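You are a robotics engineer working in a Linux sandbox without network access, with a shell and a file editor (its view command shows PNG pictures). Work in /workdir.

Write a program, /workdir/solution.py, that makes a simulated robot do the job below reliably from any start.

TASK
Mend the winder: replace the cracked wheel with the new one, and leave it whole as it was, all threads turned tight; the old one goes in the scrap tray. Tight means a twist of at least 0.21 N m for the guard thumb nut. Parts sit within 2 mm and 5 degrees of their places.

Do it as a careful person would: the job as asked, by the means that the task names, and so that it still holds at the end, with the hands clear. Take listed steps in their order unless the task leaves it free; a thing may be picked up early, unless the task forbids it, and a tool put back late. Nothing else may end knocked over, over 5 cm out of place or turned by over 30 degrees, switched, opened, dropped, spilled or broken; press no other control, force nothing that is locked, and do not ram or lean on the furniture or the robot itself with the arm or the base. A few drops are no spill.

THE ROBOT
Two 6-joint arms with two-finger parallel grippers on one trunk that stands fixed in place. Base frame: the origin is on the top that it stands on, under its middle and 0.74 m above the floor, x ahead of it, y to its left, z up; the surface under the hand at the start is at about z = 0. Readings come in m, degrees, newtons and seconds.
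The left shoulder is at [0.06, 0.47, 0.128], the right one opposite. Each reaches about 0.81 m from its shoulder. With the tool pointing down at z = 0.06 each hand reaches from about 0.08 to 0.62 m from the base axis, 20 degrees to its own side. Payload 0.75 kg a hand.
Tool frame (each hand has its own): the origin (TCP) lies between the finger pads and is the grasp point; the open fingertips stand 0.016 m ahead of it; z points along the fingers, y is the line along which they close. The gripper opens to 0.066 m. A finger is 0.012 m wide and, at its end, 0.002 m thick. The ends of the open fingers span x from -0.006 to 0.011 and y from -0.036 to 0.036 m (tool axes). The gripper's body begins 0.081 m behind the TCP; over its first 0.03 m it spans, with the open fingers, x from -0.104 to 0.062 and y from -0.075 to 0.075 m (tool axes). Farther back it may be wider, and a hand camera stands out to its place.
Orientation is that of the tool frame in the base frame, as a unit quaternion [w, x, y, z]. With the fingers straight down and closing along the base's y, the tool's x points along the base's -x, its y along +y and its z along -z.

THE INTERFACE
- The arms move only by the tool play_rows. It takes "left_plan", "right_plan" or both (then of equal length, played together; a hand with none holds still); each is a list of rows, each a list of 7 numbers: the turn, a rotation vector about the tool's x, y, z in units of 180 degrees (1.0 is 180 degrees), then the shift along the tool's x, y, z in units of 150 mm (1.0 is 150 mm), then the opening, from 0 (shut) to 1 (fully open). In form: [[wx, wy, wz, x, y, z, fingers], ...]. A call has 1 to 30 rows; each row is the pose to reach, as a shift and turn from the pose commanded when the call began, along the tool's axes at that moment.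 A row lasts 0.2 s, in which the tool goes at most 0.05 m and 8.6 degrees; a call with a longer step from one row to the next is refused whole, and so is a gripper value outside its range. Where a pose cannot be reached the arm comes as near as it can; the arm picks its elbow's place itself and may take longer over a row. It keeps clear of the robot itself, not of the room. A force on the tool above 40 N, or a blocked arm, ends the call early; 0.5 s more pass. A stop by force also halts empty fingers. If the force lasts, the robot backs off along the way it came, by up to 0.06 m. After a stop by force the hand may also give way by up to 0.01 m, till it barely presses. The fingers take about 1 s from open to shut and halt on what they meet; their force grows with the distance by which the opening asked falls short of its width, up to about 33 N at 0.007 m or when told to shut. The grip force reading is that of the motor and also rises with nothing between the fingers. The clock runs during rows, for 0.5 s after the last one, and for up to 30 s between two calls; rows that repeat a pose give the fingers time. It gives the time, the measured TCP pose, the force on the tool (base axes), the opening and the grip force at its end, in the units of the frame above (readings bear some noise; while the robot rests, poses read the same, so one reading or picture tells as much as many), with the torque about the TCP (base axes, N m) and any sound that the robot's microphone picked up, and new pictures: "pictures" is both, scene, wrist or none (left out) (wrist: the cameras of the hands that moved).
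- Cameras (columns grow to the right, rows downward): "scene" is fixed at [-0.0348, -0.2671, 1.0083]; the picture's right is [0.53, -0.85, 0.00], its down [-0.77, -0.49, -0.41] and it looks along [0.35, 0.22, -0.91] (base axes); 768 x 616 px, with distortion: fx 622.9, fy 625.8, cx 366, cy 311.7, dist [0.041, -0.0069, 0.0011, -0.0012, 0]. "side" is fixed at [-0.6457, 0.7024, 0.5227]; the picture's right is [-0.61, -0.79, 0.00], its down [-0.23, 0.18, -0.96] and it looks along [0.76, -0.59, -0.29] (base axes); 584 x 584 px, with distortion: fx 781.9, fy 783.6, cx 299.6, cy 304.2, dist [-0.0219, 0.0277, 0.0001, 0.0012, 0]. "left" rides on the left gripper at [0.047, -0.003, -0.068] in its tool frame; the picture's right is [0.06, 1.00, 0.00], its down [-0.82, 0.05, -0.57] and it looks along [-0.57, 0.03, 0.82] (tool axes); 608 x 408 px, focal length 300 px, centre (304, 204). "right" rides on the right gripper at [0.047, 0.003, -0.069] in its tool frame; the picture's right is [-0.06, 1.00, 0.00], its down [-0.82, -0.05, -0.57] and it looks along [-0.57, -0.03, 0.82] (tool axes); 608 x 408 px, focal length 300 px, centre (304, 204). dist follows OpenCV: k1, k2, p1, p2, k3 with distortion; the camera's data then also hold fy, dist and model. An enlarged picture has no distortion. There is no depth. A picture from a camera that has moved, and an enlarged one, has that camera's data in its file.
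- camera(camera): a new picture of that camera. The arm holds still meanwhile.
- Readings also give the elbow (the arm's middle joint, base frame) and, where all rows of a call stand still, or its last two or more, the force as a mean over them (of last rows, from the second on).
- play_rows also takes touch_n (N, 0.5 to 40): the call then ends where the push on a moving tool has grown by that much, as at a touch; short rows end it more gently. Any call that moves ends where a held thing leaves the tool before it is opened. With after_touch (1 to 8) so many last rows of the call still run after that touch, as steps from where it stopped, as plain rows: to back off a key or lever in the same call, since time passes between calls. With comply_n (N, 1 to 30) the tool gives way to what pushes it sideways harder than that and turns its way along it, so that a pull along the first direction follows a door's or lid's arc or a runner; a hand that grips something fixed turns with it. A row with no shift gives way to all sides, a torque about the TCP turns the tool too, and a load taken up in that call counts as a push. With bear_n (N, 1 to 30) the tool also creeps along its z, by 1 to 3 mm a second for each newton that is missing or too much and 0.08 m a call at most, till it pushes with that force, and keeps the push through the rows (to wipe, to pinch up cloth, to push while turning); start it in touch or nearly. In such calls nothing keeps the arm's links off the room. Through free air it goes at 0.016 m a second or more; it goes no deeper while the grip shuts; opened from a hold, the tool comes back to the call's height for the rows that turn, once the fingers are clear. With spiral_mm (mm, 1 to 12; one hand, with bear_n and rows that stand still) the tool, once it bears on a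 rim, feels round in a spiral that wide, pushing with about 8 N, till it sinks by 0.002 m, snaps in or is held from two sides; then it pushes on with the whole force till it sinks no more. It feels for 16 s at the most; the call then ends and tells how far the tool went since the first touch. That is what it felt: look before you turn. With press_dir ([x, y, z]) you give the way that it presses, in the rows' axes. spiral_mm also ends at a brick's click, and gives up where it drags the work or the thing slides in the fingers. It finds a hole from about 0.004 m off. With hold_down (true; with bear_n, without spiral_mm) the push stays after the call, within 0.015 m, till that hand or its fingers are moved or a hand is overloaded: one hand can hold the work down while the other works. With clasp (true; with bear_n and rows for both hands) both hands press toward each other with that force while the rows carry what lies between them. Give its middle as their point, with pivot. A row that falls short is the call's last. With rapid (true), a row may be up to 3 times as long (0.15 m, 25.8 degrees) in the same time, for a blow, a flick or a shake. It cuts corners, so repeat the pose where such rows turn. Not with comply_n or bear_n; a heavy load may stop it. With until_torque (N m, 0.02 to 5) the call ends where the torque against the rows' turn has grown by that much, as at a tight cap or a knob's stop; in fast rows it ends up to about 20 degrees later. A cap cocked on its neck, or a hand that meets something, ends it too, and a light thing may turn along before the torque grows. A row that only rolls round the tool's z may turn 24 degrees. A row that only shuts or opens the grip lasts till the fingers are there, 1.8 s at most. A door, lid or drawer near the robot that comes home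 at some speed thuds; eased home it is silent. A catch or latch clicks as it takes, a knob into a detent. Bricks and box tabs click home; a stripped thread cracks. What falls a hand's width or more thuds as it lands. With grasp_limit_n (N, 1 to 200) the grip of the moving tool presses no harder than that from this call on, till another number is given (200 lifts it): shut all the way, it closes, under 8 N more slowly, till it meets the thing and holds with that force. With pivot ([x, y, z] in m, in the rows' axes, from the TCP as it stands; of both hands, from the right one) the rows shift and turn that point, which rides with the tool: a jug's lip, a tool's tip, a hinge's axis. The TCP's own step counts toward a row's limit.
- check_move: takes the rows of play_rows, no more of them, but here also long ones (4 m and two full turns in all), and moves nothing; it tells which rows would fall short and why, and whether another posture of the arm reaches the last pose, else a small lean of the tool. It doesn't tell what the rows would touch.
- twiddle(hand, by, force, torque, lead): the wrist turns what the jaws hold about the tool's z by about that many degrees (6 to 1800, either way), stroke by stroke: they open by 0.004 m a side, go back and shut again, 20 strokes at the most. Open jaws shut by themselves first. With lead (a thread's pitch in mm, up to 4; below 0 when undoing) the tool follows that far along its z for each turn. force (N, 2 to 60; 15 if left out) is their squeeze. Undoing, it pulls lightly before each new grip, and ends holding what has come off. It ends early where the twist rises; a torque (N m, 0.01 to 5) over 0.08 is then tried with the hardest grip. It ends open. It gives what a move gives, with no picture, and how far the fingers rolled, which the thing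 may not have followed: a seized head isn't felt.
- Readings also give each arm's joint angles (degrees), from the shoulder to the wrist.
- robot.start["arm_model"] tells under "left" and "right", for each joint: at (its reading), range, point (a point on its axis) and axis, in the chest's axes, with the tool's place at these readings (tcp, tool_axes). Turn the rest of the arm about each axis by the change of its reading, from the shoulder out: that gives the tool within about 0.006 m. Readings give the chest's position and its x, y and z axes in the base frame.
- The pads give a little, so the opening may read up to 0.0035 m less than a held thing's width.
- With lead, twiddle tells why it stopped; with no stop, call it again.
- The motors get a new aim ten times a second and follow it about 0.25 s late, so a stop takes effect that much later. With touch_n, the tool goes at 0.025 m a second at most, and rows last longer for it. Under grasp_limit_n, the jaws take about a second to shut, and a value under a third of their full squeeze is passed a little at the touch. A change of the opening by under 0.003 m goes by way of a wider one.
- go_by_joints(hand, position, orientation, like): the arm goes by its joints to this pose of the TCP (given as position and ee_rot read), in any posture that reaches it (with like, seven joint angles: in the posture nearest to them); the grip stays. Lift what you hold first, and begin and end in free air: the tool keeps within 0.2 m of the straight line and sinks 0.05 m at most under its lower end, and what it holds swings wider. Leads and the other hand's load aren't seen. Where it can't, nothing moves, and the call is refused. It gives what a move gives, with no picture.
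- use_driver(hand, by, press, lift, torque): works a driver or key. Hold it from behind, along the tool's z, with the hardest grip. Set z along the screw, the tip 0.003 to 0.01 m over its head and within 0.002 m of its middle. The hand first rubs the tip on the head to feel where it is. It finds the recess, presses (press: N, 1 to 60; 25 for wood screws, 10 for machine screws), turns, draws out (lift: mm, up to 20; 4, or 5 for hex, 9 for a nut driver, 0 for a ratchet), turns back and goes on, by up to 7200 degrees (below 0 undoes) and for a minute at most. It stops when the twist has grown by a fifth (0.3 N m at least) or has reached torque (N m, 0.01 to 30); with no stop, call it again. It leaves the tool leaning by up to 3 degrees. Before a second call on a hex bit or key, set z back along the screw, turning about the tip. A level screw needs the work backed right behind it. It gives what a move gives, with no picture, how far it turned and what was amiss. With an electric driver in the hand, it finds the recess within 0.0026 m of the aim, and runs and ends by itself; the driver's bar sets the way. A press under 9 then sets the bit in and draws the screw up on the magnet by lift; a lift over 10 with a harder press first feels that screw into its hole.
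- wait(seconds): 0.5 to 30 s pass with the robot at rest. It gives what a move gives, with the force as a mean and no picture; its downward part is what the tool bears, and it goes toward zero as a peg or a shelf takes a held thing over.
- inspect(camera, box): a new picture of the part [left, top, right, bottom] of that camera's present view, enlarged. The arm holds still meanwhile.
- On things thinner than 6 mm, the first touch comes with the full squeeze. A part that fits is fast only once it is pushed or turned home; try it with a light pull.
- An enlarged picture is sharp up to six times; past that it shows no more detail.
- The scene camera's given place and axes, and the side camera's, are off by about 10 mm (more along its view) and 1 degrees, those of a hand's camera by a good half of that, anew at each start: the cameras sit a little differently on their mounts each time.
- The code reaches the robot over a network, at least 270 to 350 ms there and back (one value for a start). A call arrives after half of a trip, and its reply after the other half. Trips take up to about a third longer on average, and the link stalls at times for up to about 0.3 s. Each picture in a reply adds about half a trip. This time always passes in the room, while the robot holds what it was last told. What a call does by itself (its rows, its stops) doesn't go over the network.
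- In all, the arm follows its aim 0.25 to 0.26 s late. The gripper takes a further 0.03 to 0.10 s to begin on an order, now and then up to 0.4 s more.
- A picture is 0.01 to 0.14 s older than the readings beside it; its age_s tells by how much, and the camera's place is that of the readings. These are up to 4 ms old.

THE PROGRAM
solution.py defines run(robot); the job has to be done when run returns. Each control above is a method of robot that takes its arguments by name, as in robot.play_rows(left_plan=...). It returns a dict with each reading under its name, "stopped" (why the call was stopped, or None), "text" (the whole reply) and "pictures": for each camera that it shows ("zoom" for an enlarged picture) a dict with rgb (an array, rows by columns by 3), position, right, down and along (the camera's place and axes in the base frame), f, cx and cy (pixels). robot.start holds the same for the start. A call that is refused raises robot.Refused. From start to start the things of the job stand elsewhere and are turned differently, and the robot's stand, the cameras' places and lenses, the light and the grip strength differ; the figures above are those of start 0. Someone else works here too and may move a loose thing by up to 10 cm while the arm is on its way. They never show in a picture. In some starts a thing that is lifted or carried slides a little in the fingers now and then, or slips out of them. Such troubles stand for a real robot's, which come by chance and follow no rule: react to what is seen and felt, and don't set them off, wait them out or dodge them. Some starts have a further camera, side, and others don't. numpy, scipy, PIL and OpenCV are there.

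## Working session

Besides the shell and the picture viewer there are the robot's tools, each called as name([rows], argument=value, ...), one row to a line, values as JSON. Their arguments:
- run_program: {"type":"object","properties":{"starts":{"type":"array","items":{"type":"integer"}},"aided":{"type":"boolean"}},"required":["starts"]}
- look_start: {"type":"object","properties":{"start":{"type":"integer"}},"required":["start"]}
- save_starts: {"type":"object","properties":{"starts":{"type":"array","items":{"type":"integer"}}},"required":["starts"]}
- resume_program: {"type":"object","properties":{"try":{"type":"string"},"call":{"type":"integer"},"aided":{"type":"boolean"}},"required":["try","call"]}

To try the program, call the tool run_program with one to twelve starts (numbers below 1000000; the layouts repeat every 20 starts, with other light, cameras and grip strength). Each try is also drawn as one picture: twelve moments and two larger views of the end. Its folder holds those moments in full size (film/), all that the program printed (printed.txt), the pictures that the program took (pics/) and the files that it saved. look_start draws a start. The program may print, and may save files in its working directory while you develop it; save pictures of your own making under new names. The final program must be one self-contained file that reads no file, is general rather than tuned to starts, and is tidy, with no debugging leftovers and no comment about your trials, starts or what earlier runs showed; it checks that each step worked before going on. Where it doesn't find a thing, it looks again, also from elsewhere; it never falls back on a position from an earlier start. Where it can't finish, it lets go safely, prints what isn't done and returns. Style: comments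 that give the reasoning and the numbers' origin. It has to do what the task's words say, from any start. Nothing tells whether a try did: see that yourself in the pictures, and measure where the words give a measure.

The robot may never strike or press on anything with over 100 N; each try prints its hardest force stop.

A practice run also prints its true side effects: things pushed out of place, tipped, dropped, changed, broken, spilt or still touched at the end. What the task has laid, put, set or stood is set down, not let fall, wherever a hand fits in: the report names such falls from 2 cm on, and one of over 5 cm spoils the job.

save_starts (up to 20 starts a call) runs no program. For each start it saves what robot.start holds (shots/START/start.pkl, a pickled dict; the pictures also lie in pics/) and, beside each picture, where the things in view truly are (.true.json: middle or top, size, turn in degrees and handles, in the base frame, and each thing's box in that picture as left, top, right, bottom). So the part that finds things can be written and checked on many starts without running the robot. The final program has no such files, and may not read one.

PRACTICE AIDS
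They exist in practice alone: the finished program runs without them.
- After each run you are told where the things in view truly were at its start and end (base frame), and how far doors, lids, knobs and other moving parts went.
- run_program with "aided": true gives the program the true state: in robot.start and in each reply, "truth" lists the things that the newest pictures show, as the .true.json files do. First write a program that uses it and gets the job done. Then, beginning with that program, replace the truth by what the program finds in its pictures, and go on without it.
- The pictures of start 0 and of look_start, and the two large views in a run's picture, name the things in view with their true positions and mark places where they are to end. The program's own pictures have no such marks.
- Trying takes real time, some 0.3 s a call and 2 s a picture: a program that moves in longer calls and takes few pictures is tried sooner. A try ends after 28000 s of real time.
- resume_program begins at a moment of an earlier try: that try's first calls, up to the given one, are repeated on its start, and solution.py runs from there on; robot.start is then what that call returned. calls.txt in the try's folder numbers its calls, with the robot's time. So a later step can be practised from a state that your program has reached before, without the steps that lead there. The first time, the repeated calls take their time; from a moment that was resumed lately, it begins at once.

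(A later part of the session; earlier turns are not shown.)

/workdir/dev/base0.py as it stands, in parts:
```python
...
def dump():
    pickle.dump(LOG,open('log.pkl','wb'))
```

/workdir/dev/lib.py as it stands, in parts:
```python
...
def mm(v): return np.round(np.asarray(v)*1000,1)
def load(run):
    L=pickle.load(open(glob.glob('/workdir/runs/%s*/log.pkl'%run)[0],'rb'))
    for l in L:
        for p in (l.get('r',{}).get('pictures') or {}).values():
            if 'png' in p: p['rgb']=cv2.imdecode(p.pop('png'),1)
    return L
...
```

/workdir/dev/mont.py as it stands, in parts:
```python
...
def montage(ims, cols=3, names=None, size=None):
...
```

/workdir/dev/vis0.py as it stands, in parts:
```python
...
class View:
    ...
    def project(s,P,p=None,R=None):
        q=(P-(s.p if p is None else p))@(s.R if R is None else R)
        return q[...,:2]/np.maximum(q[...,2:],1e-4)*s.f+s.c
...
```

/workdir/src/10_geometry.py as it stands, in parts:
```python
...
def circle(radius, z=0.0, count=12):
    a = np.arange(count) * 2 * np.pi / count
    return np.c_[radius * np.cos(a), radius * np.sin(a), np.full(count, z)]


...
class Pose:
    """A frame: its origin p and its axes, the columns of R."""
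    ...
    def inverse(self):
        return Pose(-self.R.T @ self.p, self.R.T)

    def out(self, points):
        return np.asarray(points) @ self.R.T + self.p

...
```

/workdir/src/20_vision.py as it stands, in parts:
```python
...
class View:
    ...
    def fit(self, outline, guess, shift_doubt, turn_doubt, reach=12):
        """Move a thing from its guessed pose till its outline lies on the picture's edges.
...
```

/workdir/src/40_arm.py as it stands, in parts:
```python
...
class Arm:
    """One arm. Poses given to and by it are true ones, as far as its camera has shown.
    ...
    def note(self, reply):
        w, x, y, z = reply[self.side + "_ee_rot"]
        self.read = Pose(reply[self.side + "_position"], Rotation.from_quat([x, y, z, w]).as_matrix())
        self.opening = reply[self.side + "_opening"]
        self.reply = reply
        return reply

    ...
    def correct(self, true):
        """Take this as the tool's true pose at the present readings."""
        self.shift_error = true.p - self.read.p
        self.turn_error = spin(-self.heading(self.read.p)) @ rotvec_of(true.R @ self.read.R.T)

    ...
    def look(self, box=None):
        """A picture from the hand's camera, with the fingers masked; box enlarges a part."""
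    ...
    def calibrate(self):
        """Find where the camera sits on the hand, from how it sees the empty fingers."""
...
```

```bash
cd /workdir; cat src/40_arm.py; cat dev/build.sh dev/hooks.py dev/exp_common.py dev/lib.py dev/pics.py
```

```text
# ---------------------------------------------------------------- an arm

FULL_OPENING = 0.066
FINGERTIP = 0.016     # ahead of the TCP
WRIST = 0.200         # behind the TCP; this and the next from robot.start["arm_model"]
STRETCH = 0.606       # shoulder to wrist with a straight elbow


def finger_edges(opening, side):
    """Tip corner and upward direction of a finger's front and back edge, in the tool frame."""
    flip, gap = np.array([1, side, 1]), np.array([0, opening / 2, 0])
    return ((gap + [0.0080, 0.0003, 0.0172]) * flip, flip * [0.160, 0.545, -1],
            (gap + [-0.0019, 0.0, 0.0156]) * flip, flip * [-0.366, 0.105, -1])


def fingers_outline(opening):
    stretches = []
    for side in (-1, 1):
        front, up_front, back, up_back = finger_edges(opening, side)
        for start, end, outward, count in (
                (front + 0.002 * up_front, front + 0.022 * up_front, (1, side, 0), 25),
                (back + 0.002 * up_back, back + 0.030 * up_back, (0, -side, 0), 25),
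                (0.85 * front + 0.15 * back, 0.15 * front + 0.85 * back, (0, -side, 0.3), 10)):
            stretches.append((np.linspace(start, end, count), np.tile(unit(end - start), (count, 1)),
                              np.tile(outward, (count, 1)), black, but(black)))
    return lambda eye: stretches


def finger_hull(opening, side):
    """A finger is a wedge: 11 mm wide at its tip, 60 by 30 mm at its root."""
    return np.vstack([grid((-0.003, 0.009), side * (opening / 2 + np.array([-0.0005, 0.003])), 0.0175),
                      grid((-0.028, 0.028), side * (opening / 2 + np.array([0.004, 0.033])), -0.045)])


class Arm:
    """One arm. Poses given to and by it are true ones, as far as its camera has shown.

    The motors' readings are off by millimetres and degrees, but by the same
    amount in the same posture. That error is measured against things in view.
    """

    def __init__(self, robot, side):
        self.robot, self.side = robot, side
        self.shoulder = np.add(robot.start["chest position"], robot.start["arm_model"][side]["point"][1])
        self.note(robot.start)
        self.aim = self.read  # what the motors are told
        self.grip = 1.0
        self.mount = self.read.inverse() @ View(robot.start["pictures"][side]).pose
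        self.calibrated = False
        self.shift_error, self.turn_error = np.zeros(3), np.zeros(3)

    def note(self, reply):
        w, x, y, z = reply[self.side + "_ee_rot"]
        self.read = Pose(reply[self.side + "_position"], Rotation.from_quat([x, y, z, w]).as_matrix())
        self.opening = reply[self.side + "_opening"]
        self.reply = reply
        return reply

    # The turn error comes from the arm's joints, so it swings round with the arm.
    def heading(self, p):
        return bearing(p - self.shoulder)

    @property
    def tool(self):
        error = turn(spin(self.heading(self.read.p)) @ self.turn_error)
        return Pose(self.read.p + self.shift_error, error @ self.read.R)

    def reading_for(self, pose):
        p = pose.p - self.shift_error
        return Pose(p, turn(spin(self.heading(p)) @ self.turn_error).T @ pose.R)

    def correct(self, true):
        """Take this as the tool's true pose at the present readings."""
        self.shift_error = true.p - self.read.p
        self.turn_error = spin(-self.heading(self.read.p)) @ rotvec_of(true.R @ self.read.R.T)

    def slack(self, pose):
        """By how much the arm could stretch farther than this pose needs."""
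        return STRETCH - np.linalg.norm(pose.out([0, 0, -WRIST]) - self.shoulder)

    def roll(self, pose):
        """The last joint's angle, which must stay within 175 degrees either way."""
        return wrap(bearing(np.cross(pose.R[:, 1], UP)) - self.heading(pose.p))

    def look(self, box=None):
        """A picture from the hand's camera, with the fingers masked; box enlarges a part."""
        if box is None:
            picture = self.robot.camera(camera=self.side)["pictures"][self.side]
        else:
            picture = self.robot.inspect(camera=self.side, box=[int(b) for b in box])["pictures"]["zoom"]
        view = View(picture)
        view.pose = self.tool @ self.mount
        if self.calibrated:
            for side in (-1, 1):
                view.mask(self.tool.out(finger_hull(self.opening, side)))
        return view

    def calibrate(self):
        """Find where the camera sits on the hand, from how it sees the empty fingers."""
        view = self.look()
        view.pose = self.mount
        fingers, share = view.fit(fingers_outline(self.opening), Pose(), 0.006, 0.6, reach=48)
        if share > 0.75 and np.linalg.norm(fingers.p) < 0.025:
            self.mount = fingers.inverse() @ self.mount
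            self.calibrated = True
        return self.calibrated

    def play(self, aims, **options):
        """Send the motors through these aims, one a row. Tells whether all rows ran."""
        for first in range(0, len(aims), 30):
            steps = [self.aim.inverse() @ aim for aim in aims[first:first + 30]]
            rows = [[*(rotvec_of(s.R) / np.pi).tolist(), *(s.p / 0.15).tolist(), self.grip] for s in steps]
            reply = self.note(self.robot.play_rows(**{self.side + "_plan": rows}, **options))
            if reply["stopped"]:
                self.aim = self.read
                return False
            self.aim = aims[first + len(rows) - 1]
        return True

    def line(self, start, end, step):
        """Poses from start to end; the tool rolls the way that its last joint allows."""
        yaw = (self.heading(end.p) + self.roll(end)) - (self.heading(start.p) + self.roll(start))
        lean = rotvec_of(spin(-yaw) @ end.R @ start.R.T)
        count = int(max(np.linalg.norm(end.p - start.p) / step, (abs(yaw) + np.degrees(np.linalg.norm(lean))) / 8)) + 1
        return [Pose(start.p + k * (end.p - start.p), spin(k * yaw) @ turn(k * lean) @ start.R)
                for k in np.arange(1, count + 1) / count]

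    def go(self, *poses, step=0.025, **options):
        aims = [self.aim]
        for pose in poses:
            aims += self.line(aims[-1], self.reading_for(pose), step)
        return self.play(aims[1:], **options)

    def nudge(self, pose, step=0.006, **options):
        """Move the aim by what is still missing, which makes up for sag and friction."""
        now = self.tool
        aim = Pose(self.aim.p + pose.p - now.p, pose.R @ now.R.T @ self.aim.R)
        return self.play(self.line(self.aim, aim, step), **options)

    def set_opening(self, opening, **options):
        self.grip = float(np.clip(opening / FULL_OPENING, 0, 1))
        self.play([self.aim], **options)

#!/bin/bash
# usage: build.sh [experiment file]
cd /workdir; cat src/*.py > solution.py
if [ -n "$1" ]; then cat dev/hooks.py $@ >> solution.py; fi
python3 -m py_compile solution.py

# ======================= development hooks =======================
import pickle, time
np.set_printoptions(precision=4, suppress=True, linewidth=220)
LOG=[]
def mm(v): return np.round(np.asarray(v)*1000,1)
class Spy:
    def __init__(s,robot):
        s._r=robot; s.start=robot.start; s.Refused=robot.Refused; s.n=0; s.last=robot.start; s.truth={}
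    def __getattr__(s,name):
        f=getattr(s._r,name)
        def call(**kw):
            r=f(**kw); s.n+=1; s.last=r
            for t in r.get('truth') or []:
                if 'centre' in t: s.truth[t['name']]=t
            LOG.append(dict(n=s.n,call=name,kw=kw,r=r))
            return r
        return call
def dump():
    for l in LOG:
        for p in (l.get('r',{}).get('pictures') or {}).values():
            if 'rgb' in p: p['png']=cv2.imencode('.png',p.pop('rgb'))[1]
    pickle.dump(LOG,open('log.pkl','wb'))
def sight(a,W,top=None,reach=12,doubt=(.002,1)):
    v=a.look()
    def outline(eye):
        out=winder_outline(eye)
        if top is not None:
            lift=UP*top.seated_top
            out+=[(p+lift,t,n,i,o) for p,t,n,i,o in top.outline(eye-lift)]
        return out
    got,share=v.fit(outline,W,*doubt,reach=reach)
    before=a.tool
    if share>.3: a.correct(W@got.inverse()@a.tool)
    print('sight n',a.robot.n,'share %.2f'%share,'moved',mm(a.tool.p-before.p),np.round(np.degrees(rotvec_of(a.tool.R@before.R.T)),2),'E',mm(a.shift_error),np.round(np.degrees(a.turn_error),2),'tool',mm(a.tool.p-W.p))
def show(a,tag,goal):
    r=a.reply
    print('%-8s'%tag,'n',a.robot.n,'t',r['time'],'err',mm(a.tool.p-goal.p),np.round(np.degrees(rotvec_of(a.tool.R@goal.R.T)),1),'aim-read',mm(a.aim.p-a.read.p),'F',r[a.side+'_force'],'M',r[a.side+'_moment'],'open',a.opening,r[a.side+'_grip_force'],r['stopped'] or '')
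def glide(a,goal,n=3,step=0.004):
    while a.tool.p[2]-goal.p[2]>step*1.3:
        g=Pose(at_height(goal.p,a.tool.p[2]-step),goal.R); a.nudge(g); show(a,'glide',g)
    for i in range(n):
        a.nudge(goal); show(a,'settle',goal)
        if across(a.tool.p-goal.p)<.0004 and abs(a.tool.p[2]-goal.p[2])<.001: break
def extra(r): return [l for l in r['text'].split('\n') if not l.startswith(('left_','right_','chest','time'))]
import glob, pickle, cv2, numpy as np
for _f in sorted(glob.glob('/workdir/src/*.py')): exec(compile(open(_f).read(),_f,'exec'))
np.set_printoptions(precision=4, suppress=True, linewidth=220)
from mont import montage
def mm(v): return np.round(np.asarray(v)*1000,1)
def load(run):
    L=pickle.load(open(glob.glob('/workdir/runs/%s*/log.pkl'%run)[0],'rb'))
    for l in L:
        for p in (l.get('r',{}).get('pictures') or {}).values():
            if 'png' in p: p['rgb']=cv2.imdecode(p.pop('png'),1)
    return L
def draw(view,outline,pose,im=None,reach=3):
    if im is None:
        im=view.rgb[:,:,::-1].astype(np.uint8).copy()
        cv2.drawContours(im,cv2.findContours(view.masked,cv2.RETR_LIST,cv2.CHAIN_APPROX_SIMPLE)[0],-1,(255,128,0),1)
    for p,t,n,a,b in outline(pose.into(view.pose.p)):
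        if not len(p): continue
        e,nn,seen,found=view.edges(pose.out(p),t@pose.R.T,n@pose.R.T,a,b,reach)
        uv=view.project(pose.out(p))
        for u,ee,s,f in zip(uv,e,seen,found):
            if s: cv2.circle(im,(int(round(u[0])),int(round(u[1]))),1,(0,255,0) if f and np.linalg.norm(u-ee)<1.2 else (255,0,255),-1)
    return im
from lib import *
import sys
L=load(sys.argv[1]); ns=[int(x) for x in sys.argv[2].split(',')]
ims=[];names=[]
for l in L:
    if l.get('n') in ns and 'r' in l:
        for k,p in (l['r'].get('pictures') or {}).items(): ims.append(p['rgb'][:,:,::-1]); names.append('%d %s'%(l['n'],k))
sz=(608,408) if len(ims)<=6 else (456,306)
cv2.imwrite('view/m.jpg',montage(ims,2 if len(ims) in(2,4) else 3 if len(ims)<=9 else 4,names,sz),[1,90])
```

```bash
cd /workdir; cat dev/exp2.py; cat dev/mont.py; ls runs; ls runs/008*; python3 - <<'E'
import sys; sys.path.insert(0,'dev')
from lib import *
L=load('008')
print([(l['n'],l['call'][:3]) for l in L if 'r' in l and l['r'].get('pictures')])
E
```

```text
def run(robot):
    robot=Spy(robot)
    try: main(robot)
    finally: dump()
def roll(a,deg,rise=0,**kw):
    n=int(abs(deg)/23.5)+1
    return a.play([a.aim@Pose((0,0,-rise*k/n),spin(-deg*k/n)) for k in range(1,n+1)],**kw)
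def main(robot):
    t0=time.time()
    th={t['name']:t for t in robot.start['truth'] if 'centre' in t}
    W=Pose(at_height(th['wheel guard']['centre'],0))
    a=Arm(robot,'left'); nut,guard,wheel=make_nut(),make_guard(),make_wheel('old')
    P=lambda z,d=(0,0): pointing_down(W.p+[*d,z],-30)
    def tr(n): robot.camera(camera='scene'); print('   truth',robot.truth.get(n))
    a.go(Pose(a.tool.p-[.06,0,0],a.tool.R),P(.17)); a.set_opening(.05); a.set_opening(.066); print('cal',a.calibrate(),mm(a.mount.p))
    sight(a,W,guard,48,(.01,4)); a.go(P(.125)); sight(a,W,guard)
    a.set_opening(.04)
    a.go(P(.11)); glide(a,P(.0905))
    z=.0905
    Z=lambda z: Pose(at_height(W.p,z),swing(a.tool.R[:,2],-UP)@a.tool.R)
    for i in range(25):
        roll(a,-155-a.roll(a.read)); show(a,'back',Z(z))
        if across(a.tool.p-W.p)>.0007 or abs(a.tool.p[2]-z)>.001: a.nudge(Z(z)); show(a,'fix',Z(z))
        a.set_opening(0); show(a,'shut',Z(z))
        try: roll(a,310,.00125*310/360)
        except robot.Refused as e:
            print('refused',e); roll(a,310)
        z+=.00125*310/360; show(a,'turned',Z(z))
        if z>.102:
            z0=a.tool.p[2]; back=a.aim
            a.play([a.aim.shifted(UP*.004*k) for k in (1,2,3)]); show(a,'pull',Z(z))
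            if a.tool.p[2]-z0>.004: break
            a.play([back])
        a.set_opening(.04)
        if i%3==0: a.look(); print('   truth',robot.truth.get('guard thumb nut'))
    a.look(); a.look([152,82,456,286]); print('   truth',robot.truth.get('guard thumb nut'), time.time()-t0)
    a.go(Z(.14)); a.go(P(.14)); a.look(); a.look([152,82,456,286])
    def put(d,z,name):
        a.go(P(.15),P(.15,d),P(z+.02,d)); a.look(); a.look([152,82,456,286])
        glide(a,P(z+.004,d),1)
        for k in range(4):
            a.play([a.aim.shifted(-UP*.003)]); show(a,'press',P(z,d))
        a.play([a.aim.shifted(UP*.005)]); show(a,'ease',P(z,d))
        a.set_opening(min(.066,a.opening+.015)); show(a,'let go',P(z,d)); a.go(P(z+.05,d)); a.set_opening(.066); a.look(); a.look([152,22,456,226]); print('   truth',robot.truth.get(name))
        a.go(P(.15,d),P(.15))
    put((-.1,.07),.0185,'guard thumb nut')
    a.go(P(.125)); sight(a,W,guard); a.look([152,22,456,226]); a.go(P(.095)); glide(a,P(.074)); sight(a,W,None); a.look([152,82,456,286]); a.set_opening(0); show(a,'shut',P(.074)); a.look(); a.look([152,82,456,286])
    for z in (.085,.1,.115,.13): a.nudge(P(z)); show(a,'lift',P(z)); sight(a,W,None); print('   truth',robot.truth.get('wheel guard'))
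    put((-.1,.16),.028,'wheel guard')
    a.go(P(.125)); sight(a,W,None); a.look([152,22,456,226]); print(robot.truth); a.set_opening(.05); a.go(P(.095)); a.look(); a.look([152,42,456,246]); glide(a,P(.070)); sight(a,W,None); a.look([152,82,456,286]); a.set_opening(0); show(a,'shut',P(.07)); a.look(); a.look([152,82,456,286])
    for z in (.08,.09,.1,.12): a.nudge(P(z)); show(a,'lift',P(z)); sight(a,W,None); print('   truth',robot.truth.get('cracked wheel'))
    a.look([152,82,456,286])
    put((-.1,-.02),.02,'cracked wheel')
    a.go(P(.115)); sight(a,W,None); a.look([202,52,406,188])
    for yaw in (-30,-100):
        R=spin(yaw)@FINGERS_DOWN@turn([0,-np.radians(35),0])
        a.go(P(.13),Pose(W.p+[0,0,.09]-R[:,2]*.04,R)); sight(a,W,None,24); a.look([152,22,456,226])
    a.go(P(.15))
import sys, pickle, cv2, numpy as np, glob
def montage(ims, cols=3, names=None, size=None):
    size=size or ims[0].shape[1::-1]
    out=[]
    for i,im in enumerate(ims):
        im=cv2.resize(np.ascontiguousarray(im),size,interpolation=cv2.INTER_AREA).copy()
        if names: cv2.putText(im,str(names[i]),(4,18),0,0.6,(0,255,255),2)
        out.append(im)
    while len(out)%cols: out.append(np.zeros_like(out[0]))
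    return np.vstack([np.hstack(out[i:i+cols]) for i in range(0,len(out),cols)])
if __name__=='__main__':
    d=glob.glob('runs/%s*'%sys.argv[1])[0]
    L=[l for l in pickle.load(open(d+'/log.pkl','rb')) if l['kind']=='shot']
    if len(sys.argv)>2: L=[l for l in L if l['name'] in sys.argv[2].split(',')]
    cv2.imwrite('view/m.jpg',montage([l['pic']['rgb'][:,:,::-1] for l in L],3 if len(L)>4 else 2,[l['name'] for l in L],(608,408)),[1,92])
002_start2
003_start2
004_start0
005_start0
006_start0
007_start0
008_start0
calls.txt
film
film.png
log.pkl
pics
printed.txt
solution.py
[(4, 'cam'), (5, 'cam'), (7, 'cam'), (23, 'cam'), (39, 'cam'), (53, 'cam'), (66, 'cam'), (71, 'cam'), (72, 'ins'), (75, 'cam'), (76, 'ins'), (78, 'cam'), (79, 'ins'), (93, 'cam'), (94, 'ins'), (97, 'cam'), (98, 'ins'), (107, 'cam'), (108, 'ins'), (110, 'cam'), (111, 'ins'), (113, 'cam'), (115, 'cam'), (117, 'cam'), (119, 'cam'), (121, 'cam'), (122, 'ins'), (136, 'cam'), (137, 'ins'), (140, 'cam'), (141, 'ins'), (144, 'cam'), (145, 'ins'), (156, 'cam'), (157, 'ins'), (159, 'cam'), (160, 'ins'), (162, 'cam'), (164, 'cam'), (166, 'cam'), (168, 'cam'), (169, 'ins'), (171, 'cam'), (172, 'ins'), (186, 'cam'), (187, 'ins'), (190, 'cam'), (191, 'ins'), (193, 'cam'), (194, 'ins'), (196, 'cam'), (197, 'ins')]
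```

View /workdir/start0/pics/000_scene.png

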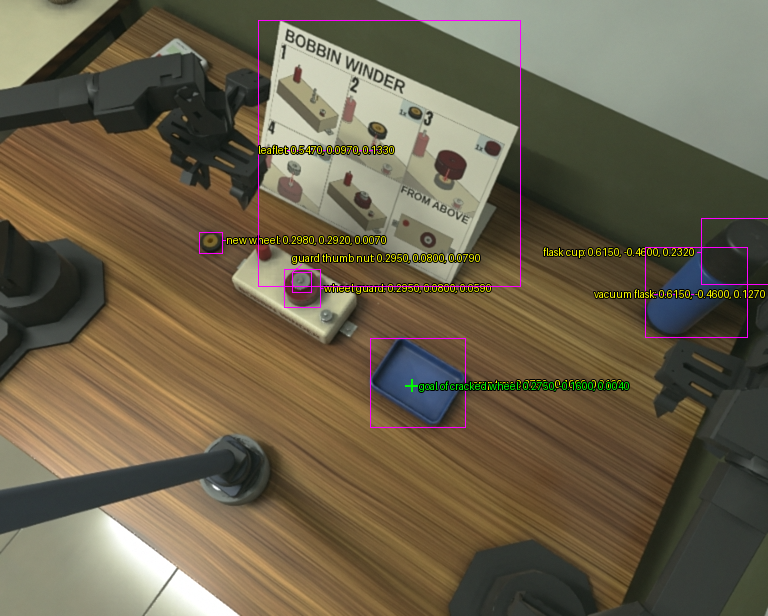

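```bash
cd /workdir; python3 dev/pics.py 008 71,72,78,93,94,98,108,110,111; cp view/m.jpg view/m1.jpg; python3 dev/pics.py 008 119,122,137,141,145,157,160,169,172;  cp view/m.jpg view/m2.jpg; python3 dev/pics.py 008 187,190,191,193,194,197; cp view/m.jpg view/m3.jpg
```

```text
(no output)
```

View /workdir/view/m1.jpg

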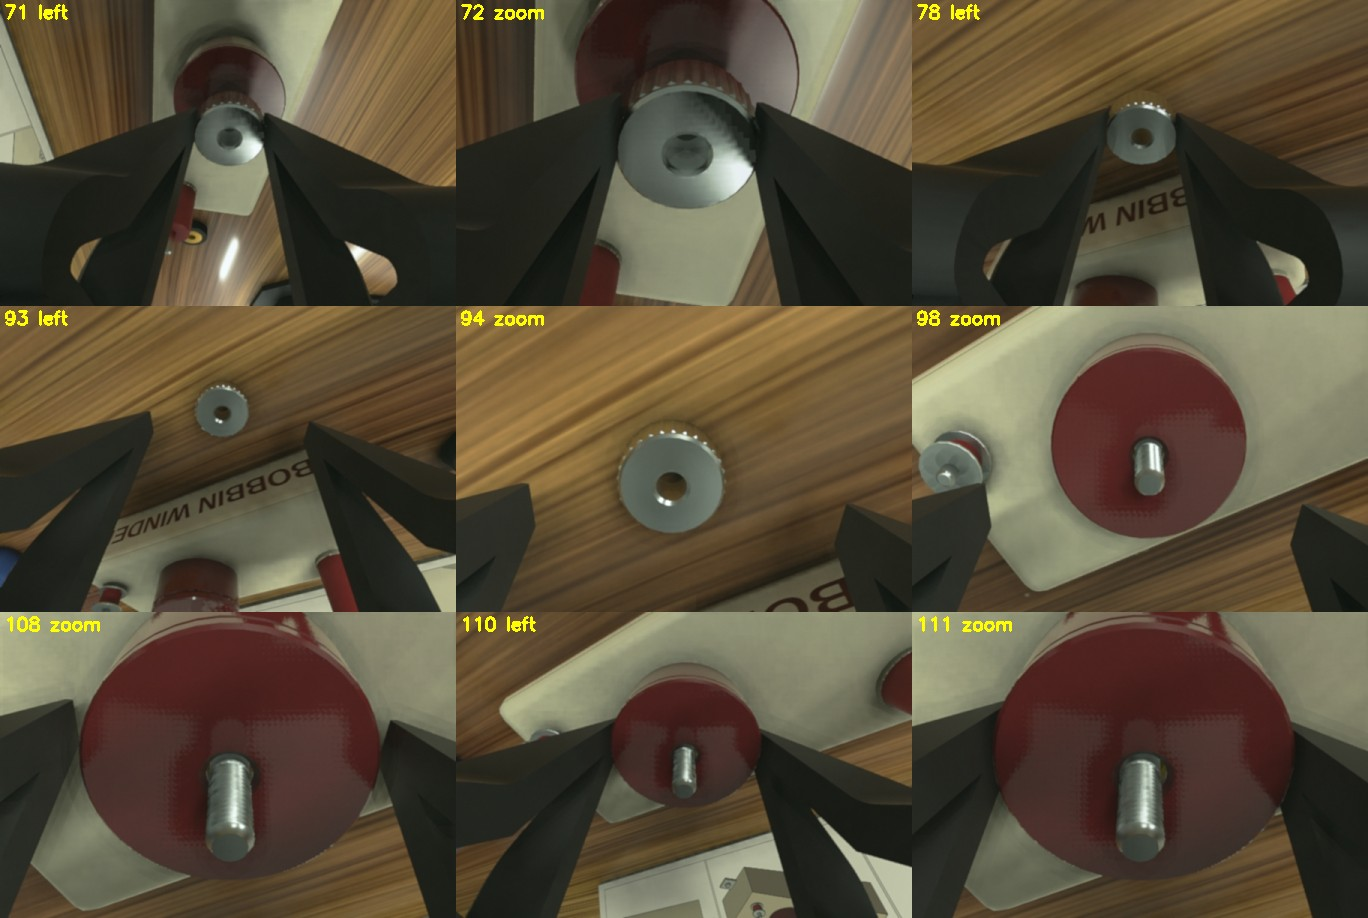

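View /workdir/view/m2.jpg

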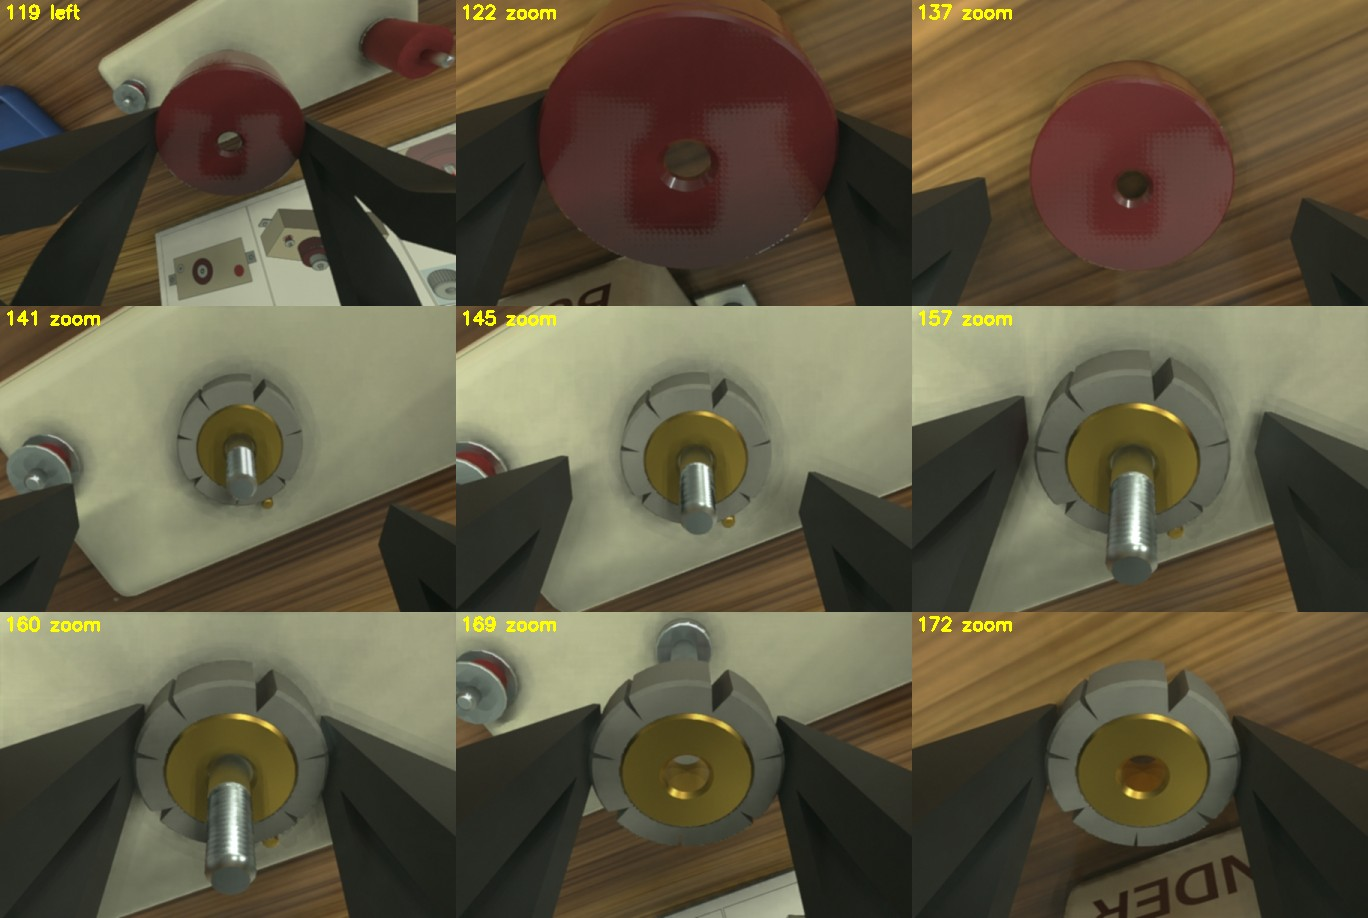

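View /workdir/view/m3.jpg

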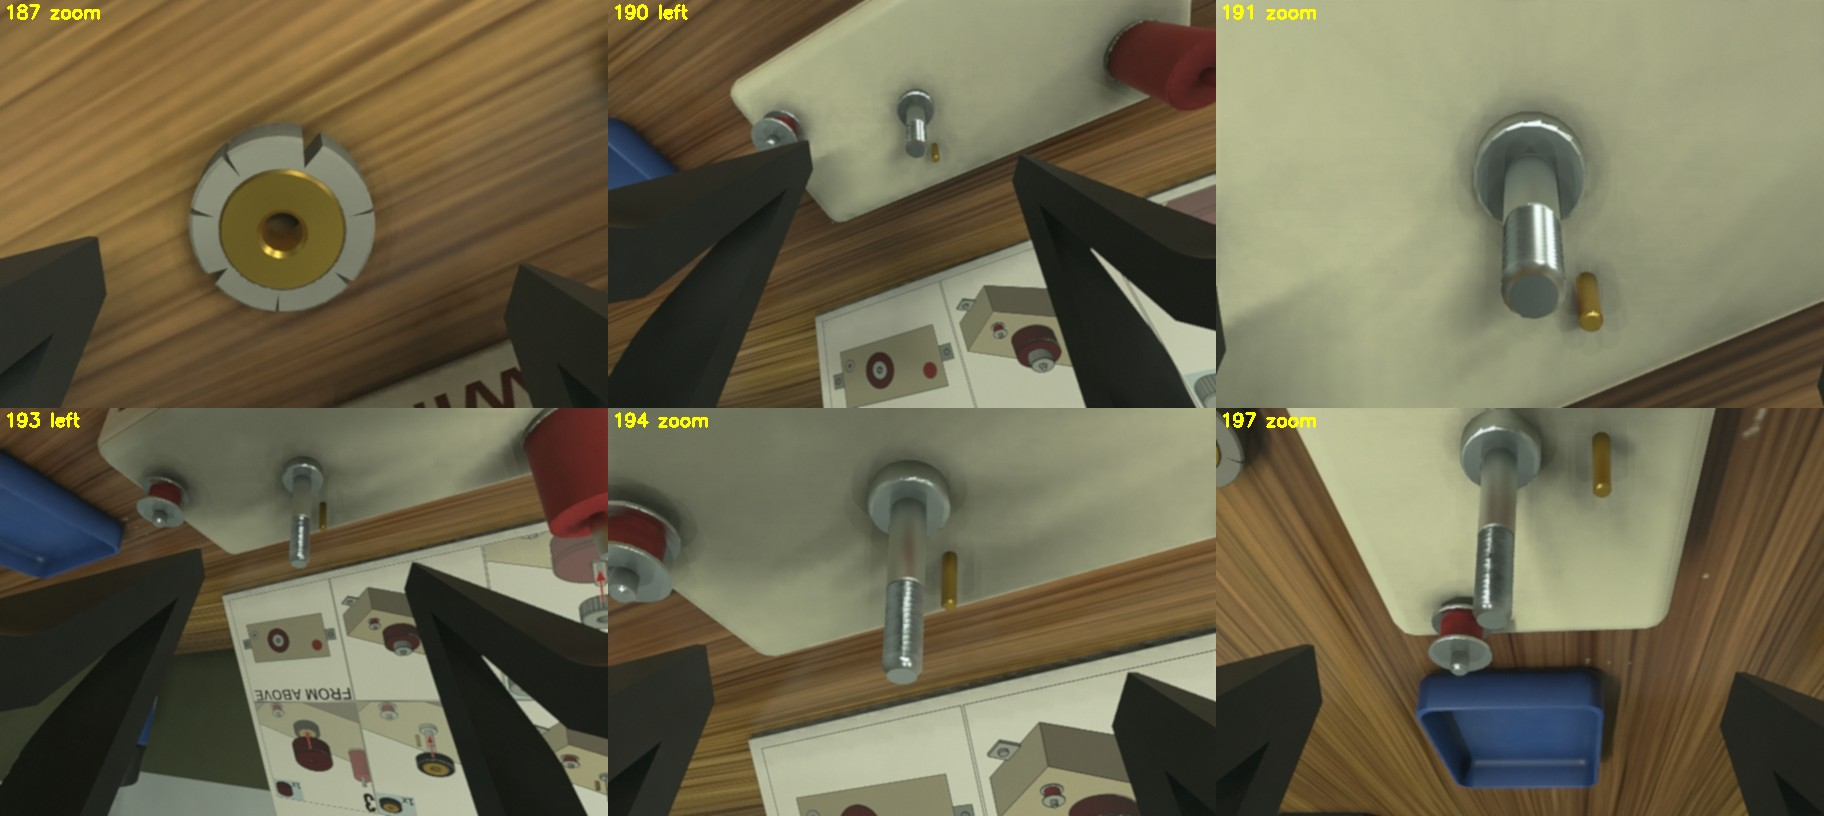

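```bash
cd /workdir; grep -E "cal|sight|truth" runs/008_start0/printed.txt | cut -c1-220 | head -50; cat > dev/replay.py <<'E'
from lib import *
def views(run, W, mount_n=4):
    """n -> (View with true pose as far as the winder fit gave it, tool)"""
    L=load(run); st=pickle.load(open('/workdir/shots/0/start.pkl','rb'))
    class R: start=st
    a=Arm(R,'left'); out={}
    for l in L:
        r=l.get('r')
        if not r: continue
        if 'left_position' in r: a.note(r)
        if r.get('pictures'):
            k='left' if 'left' in r['pictures'] else 'zoom'
            if k not in r['pictures']: continue
            pic=r['pictures'][k]
            class RR:
                camera=staticmethod(lambda **kw: dict(pictures={'left':pic}))
            a.robot=RR
            if l['n']==mount_n: print('cal',a.calibrate(),mm(a.mount.p))
            v=a.look()
            if k=='left':
                far=l['n']==5
                got,share=v.fit(winder_outline,W,*((.01,4) if far else (.003,1.5)),reach=48 if far else 16)
                if share>.5: a.correct(W@got.inverse()@a.tool); v=a.look()
            out[l['n']]=(v,a.tool,a.opening,share)
    return out
E
cat > dev/geo1.py <<'E'
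from replay import *
W=Pose((.295,.08,0))
V=views('008',W)
pickle.dump({n:(v.rgb.astype(np.uint8),v.pose.p,v.pose.R,v.focal,v.middle,t.p,t.R,o,s) for n,(v,t,o,s) in V.items()},open('dev/v8.pkl','wb'))
ims=[]
for n in (191,194,197,145,157,108):
    v=V[n][0]; print(n,V[n][3])
    im=cv2.resize(v.rgb[:,:,::-1].astype(np.uint8),None,fx=1.5,fy=1.5,interpolation=cv2.INTER_CUBIC)
    def c(r,z,m=(0,0),col=(0,255,0)):
        for u in v.project(W.out(circle(r,z,24)+[*m,0])): cv2.circle(im,tuple(np.rint((u+.5)*1.5-.5).astype(int).tolist()),1,col,-1)
    c(.003,.092); c(.004,.091,col=(0,0,255))
    if n>190: c(.009,.050); c(.009,.046,col=(255,0,0)); c(.002,.064,(.022,0))
    elif n>140: c(.0127,.063); c(.019,.063,col=(255,0,0))
    else: c(.029,.072); c(.0045,.072)
    ims.append(im[:, 200:760])
cv2.imwrite('view/m.jpg',montage(ims,3),[1,92])
E
python3 dev/geo1.py
```

```text
cal True [ 47.6  -4.  -71.1]
sight n 5 share 0.88 moved [-3.9 -2.5  0.6] [-2.43  0.74  1.19] E [-3.9 -2.5  0.6] [-1.89 -1.69  1.19] tool [ -3.4  -0.3 170.8]
sight n 7 share 0.92 moved [ 0.1 -0.1 -0.8] [0.16 0.1  0.15] E [-3.8 -2.7 -0.2] [-1.89 -1.5   1.34] tool [  1.    1.1 129.9]
   truth {'name': 'guard thumb nut', 'centre': [0.295, 0.08, 0.081], 'size': [0.029, 0.029, 0.015], 'yaw': -141.0, 'tilt': 0, 'foot_top_z': [0.073, 0.088]}
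   truth {'name': 'guard thumb nut', 'centre': [0.295, 0.08, 0.084], 'size': [0.029, 0.029, 0.015], 'yaw': 65.0, 'tilt': 0, 'foot_top_z': [0.076, 0.091]}
   truth {'name': 'guard thumb nut', 'centre': [0.295, 0.08, 0.087], 'size': [0.029, 0.029, 0.015], 'yaw': -89.0, 'tilt': 0, 'foot_top_z': [0.079, 0.094]}
   truth {'name': 'guard thumb nut', 'centre': [0.295, 0.08, 0.087], 'size': [0.029, 0.029, 0.015], 'yaw': 122.0, 'tilt': 0, 'foot_top_z': [0.079, 0.094]}
   truth {'name': 'guard thumb nut', 'centre': [0.295, 0.081, 0.094], 'size': [0.029, 0.029, 0.015], 'yaw': 72.0, 'tilt': 1, 'foot_top_z': [0.087, 0.102]} 67.51600742340088
   truth {'name': 'guard thumb nut', 'centre': [0.197, 0.148, 0.008], 'size': [0.029, 0.029, 0.015], 'yaw': -58.0, 'tilt': 0, 'foot_top_z': [0.0, 0.015]}
sight n 97 share 0.92 moved [-0.2 -0.3 -0.3] [-0.06 -0.01 -0.01] E [-4.  -3.  -0.5] [-1.91 -1.56  1.33] tool [ -1.2  -1.3 131.7]
sight n 107 share 0.76 moved [0.2 0.4 0.7] [ 0.14 -0.13  0.25] E [-3.8 -2.6  0.2] [-1.71 -1.51  1.58] tool [ 0.1  0.4 74.9]
sight n 113 share 0.73 moved [0.2 0.2 0.4] [-0.04  0.15 -0.06] E [-3.6 -2.4  0.5] [-1.87 -1.47  1.53] tool [-0.2  0.9 80.3]
   truth {'name': 'wheel guard', 'centre': [0.295, 0.081, 0.065], 'size': [0.056, 0.056, 0.026], 'yaw': -91.0, 'tilt': 1, 'foot_top_z': [0.051, 0.078]}
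sight n 115 share 0.69 moved [-0.1 -0.3 -0.1] [-0.02  0.04  0.  ] E [-3.7 -2.7  0.4] [-1.91 -1.46  1.53] tool [-0.1  0.8 87.8]
   truth {'name': 'wheel guard', 'centre': [0.295, 0.081, 0.072], 'size': [0.056, 0.056, 0.026], 'yaw': -90.0, 'tilt': 1, 'foot_top_z': [0.058, 0.086]}
sight n 117 share 0.66 moved [-0.1 -0.1 -0.1] [-0.03  0.04 -0.12] E [-3.7 -2.7  0.3] [-1.96 -1.46  1.41] tool [ -0.5   1.8 115.5]
   truth {'name': 'wheel guard', 'centre': [0.294, 0.082, 0.1], 'size': [0.056, 0.056, 0.026], 'yaw': -90.0, 'tilt': 1, 'foot_top_z': [0.087, 0.114]}
sight n 119 share 0.66 moved [0.3 0.4 0.2] [-0.05  0.   -0.08] E [-3.4 -2.4  0.5] [-1.99 -1.51  1.34] tool [  0.7   0.3 130.8]
   truth {'name': 'wheel guard', 'centre': [0.295, 0.08, 0.115], 'size': [0.056, 0.056, 0.026], 'yaw': -90.0, 'tilt': 0, 'foot_top_z': [0.102, 0.129]}
   truth {'name': 'wheel guard', 'centre': [0.197, 0.236, 0.013], 'size': [0.056, 0.056, 0.026], 'yaw': -90.0, 'tilt': 0, 'foot_top_z': [0.0, 0.026]}
sight n 140 share 0.89 moved [-0.3 -0.1 -1.1] [ 0.05 -0.04 -0.08] E [-3.7 -2.5 -0.6] [-1.93 -1.48  1.25] tool [ -1.3  -2.3 128.7]
sight n 156 share 0.92 moved [ 0.  -0.1  1.4] [ 0.04 -0.17  0.38] E [-3.7 -2.6  0.7] [-1.76 -1.54  1.63] tool [ 1.   2.1 68.4]
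sight n 162 share 0.94 moved [0.2 0.1 0. ] [-0.01  0.1   0.03] E [-3.5 -2.5  0.7] [-1.86 -1.5   1.66] tool [-0.7  1.  72.3]
   truth {'name': 'cracked wheel', 'centre': [0.295, 0.08, 0.061], 'size': [0.038, 0.038, 0.013], 'yaw': -93.0, 'tilt': 0, 'foot_top_z': [0.055, 0.068]}
sight n 164 share 0.81 moved [ 0.1 -0.2  0.6] [-0.11 -0.02 -0.13] E [-3.4 -2.7  1.4] [-1.9  -1.6   1.53] tool [ 0.1  0.8 88.9]
   truth {'name': 'cracked wheel', 'centre': [0.296, 0.08, 0.078], 'size': [0.038, 0.038, 0.013], 'yaw': -93.0, 'tilt': 0, 'foot_top_z': [0.071, 0.085]}
sight n 166 share 0.79 moved [-0.3  0.1 -0.8] [ 0.11 -0.05 -0.07] E [-3.7 -2.5  0.5] [-1.8  -1.53  1.45] tool [ 0.   0.6 98.1]
   truth {'name': 'cracked wheel', 'centre': [0.296, 0.08, 0.087], 'size': [0.038, 0.038, 0.013], 'yaw': -93.0, 'tilt': 0, 'foot_top_z': [0.081, 0.094]}
sight n 168 share 0.69 moved [ 0.  -0.4 -0.1] [-0.03  0.21 -0.04] E [-3.6 -2.9  0.4] [-1.99 -1.45  1.42] tool [  2.4  -0.4 120.3]
   truth {'name': 'cracked wheel', 'centre': [0.298, 0.079, 0.11], 'size': [0.038, 0.038, 0.013], 'yaw': -93.0, 'tilt': 1, 'foot_top_z': [0.103, 0.117]}
   truth {'name': 'cracked wheel', 'centre': [0.194, 0.06, 0.007], 'size': [0.038, 0.038, 0.013], 'yaw': -93.0, 'tilt': 0, 'foot_top_z': [0.0, 0.013]}
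sight n 190 share 0.88 moved [-0.1  0.3 -0.5] [ 0.01 -0.06 -0.02] E [-3.7 -2.6 -0.1] [-1.94 -1.47  1.39] tool [  0.8  -1.2 119.5]
sight n 193 share 0.81 moved [-0.3  2.2 -0.3] [ 0.08  0.19 -0.66] E [-4.  -0.4 -0.4] [-2.07 -1.29  0.74] tool [-19.   13.6 118.7]
sight n 196 share 0.93 moved [ 4.7 -0.2  4.1] [-0.14 -0.12  1.44] E [ 0.7 -0.6  3.7] [-2.04 -1.5   2.17] tool [  9.3  22.1 129.9]
cal True [ 47.6  -4.  -71.1]
191 0.8823529411764706
194 0.8070175438596491
197 0.9222222222222223
145 0.961038961038961
157 0.9245283018867925
108 0.7580645161290323
```

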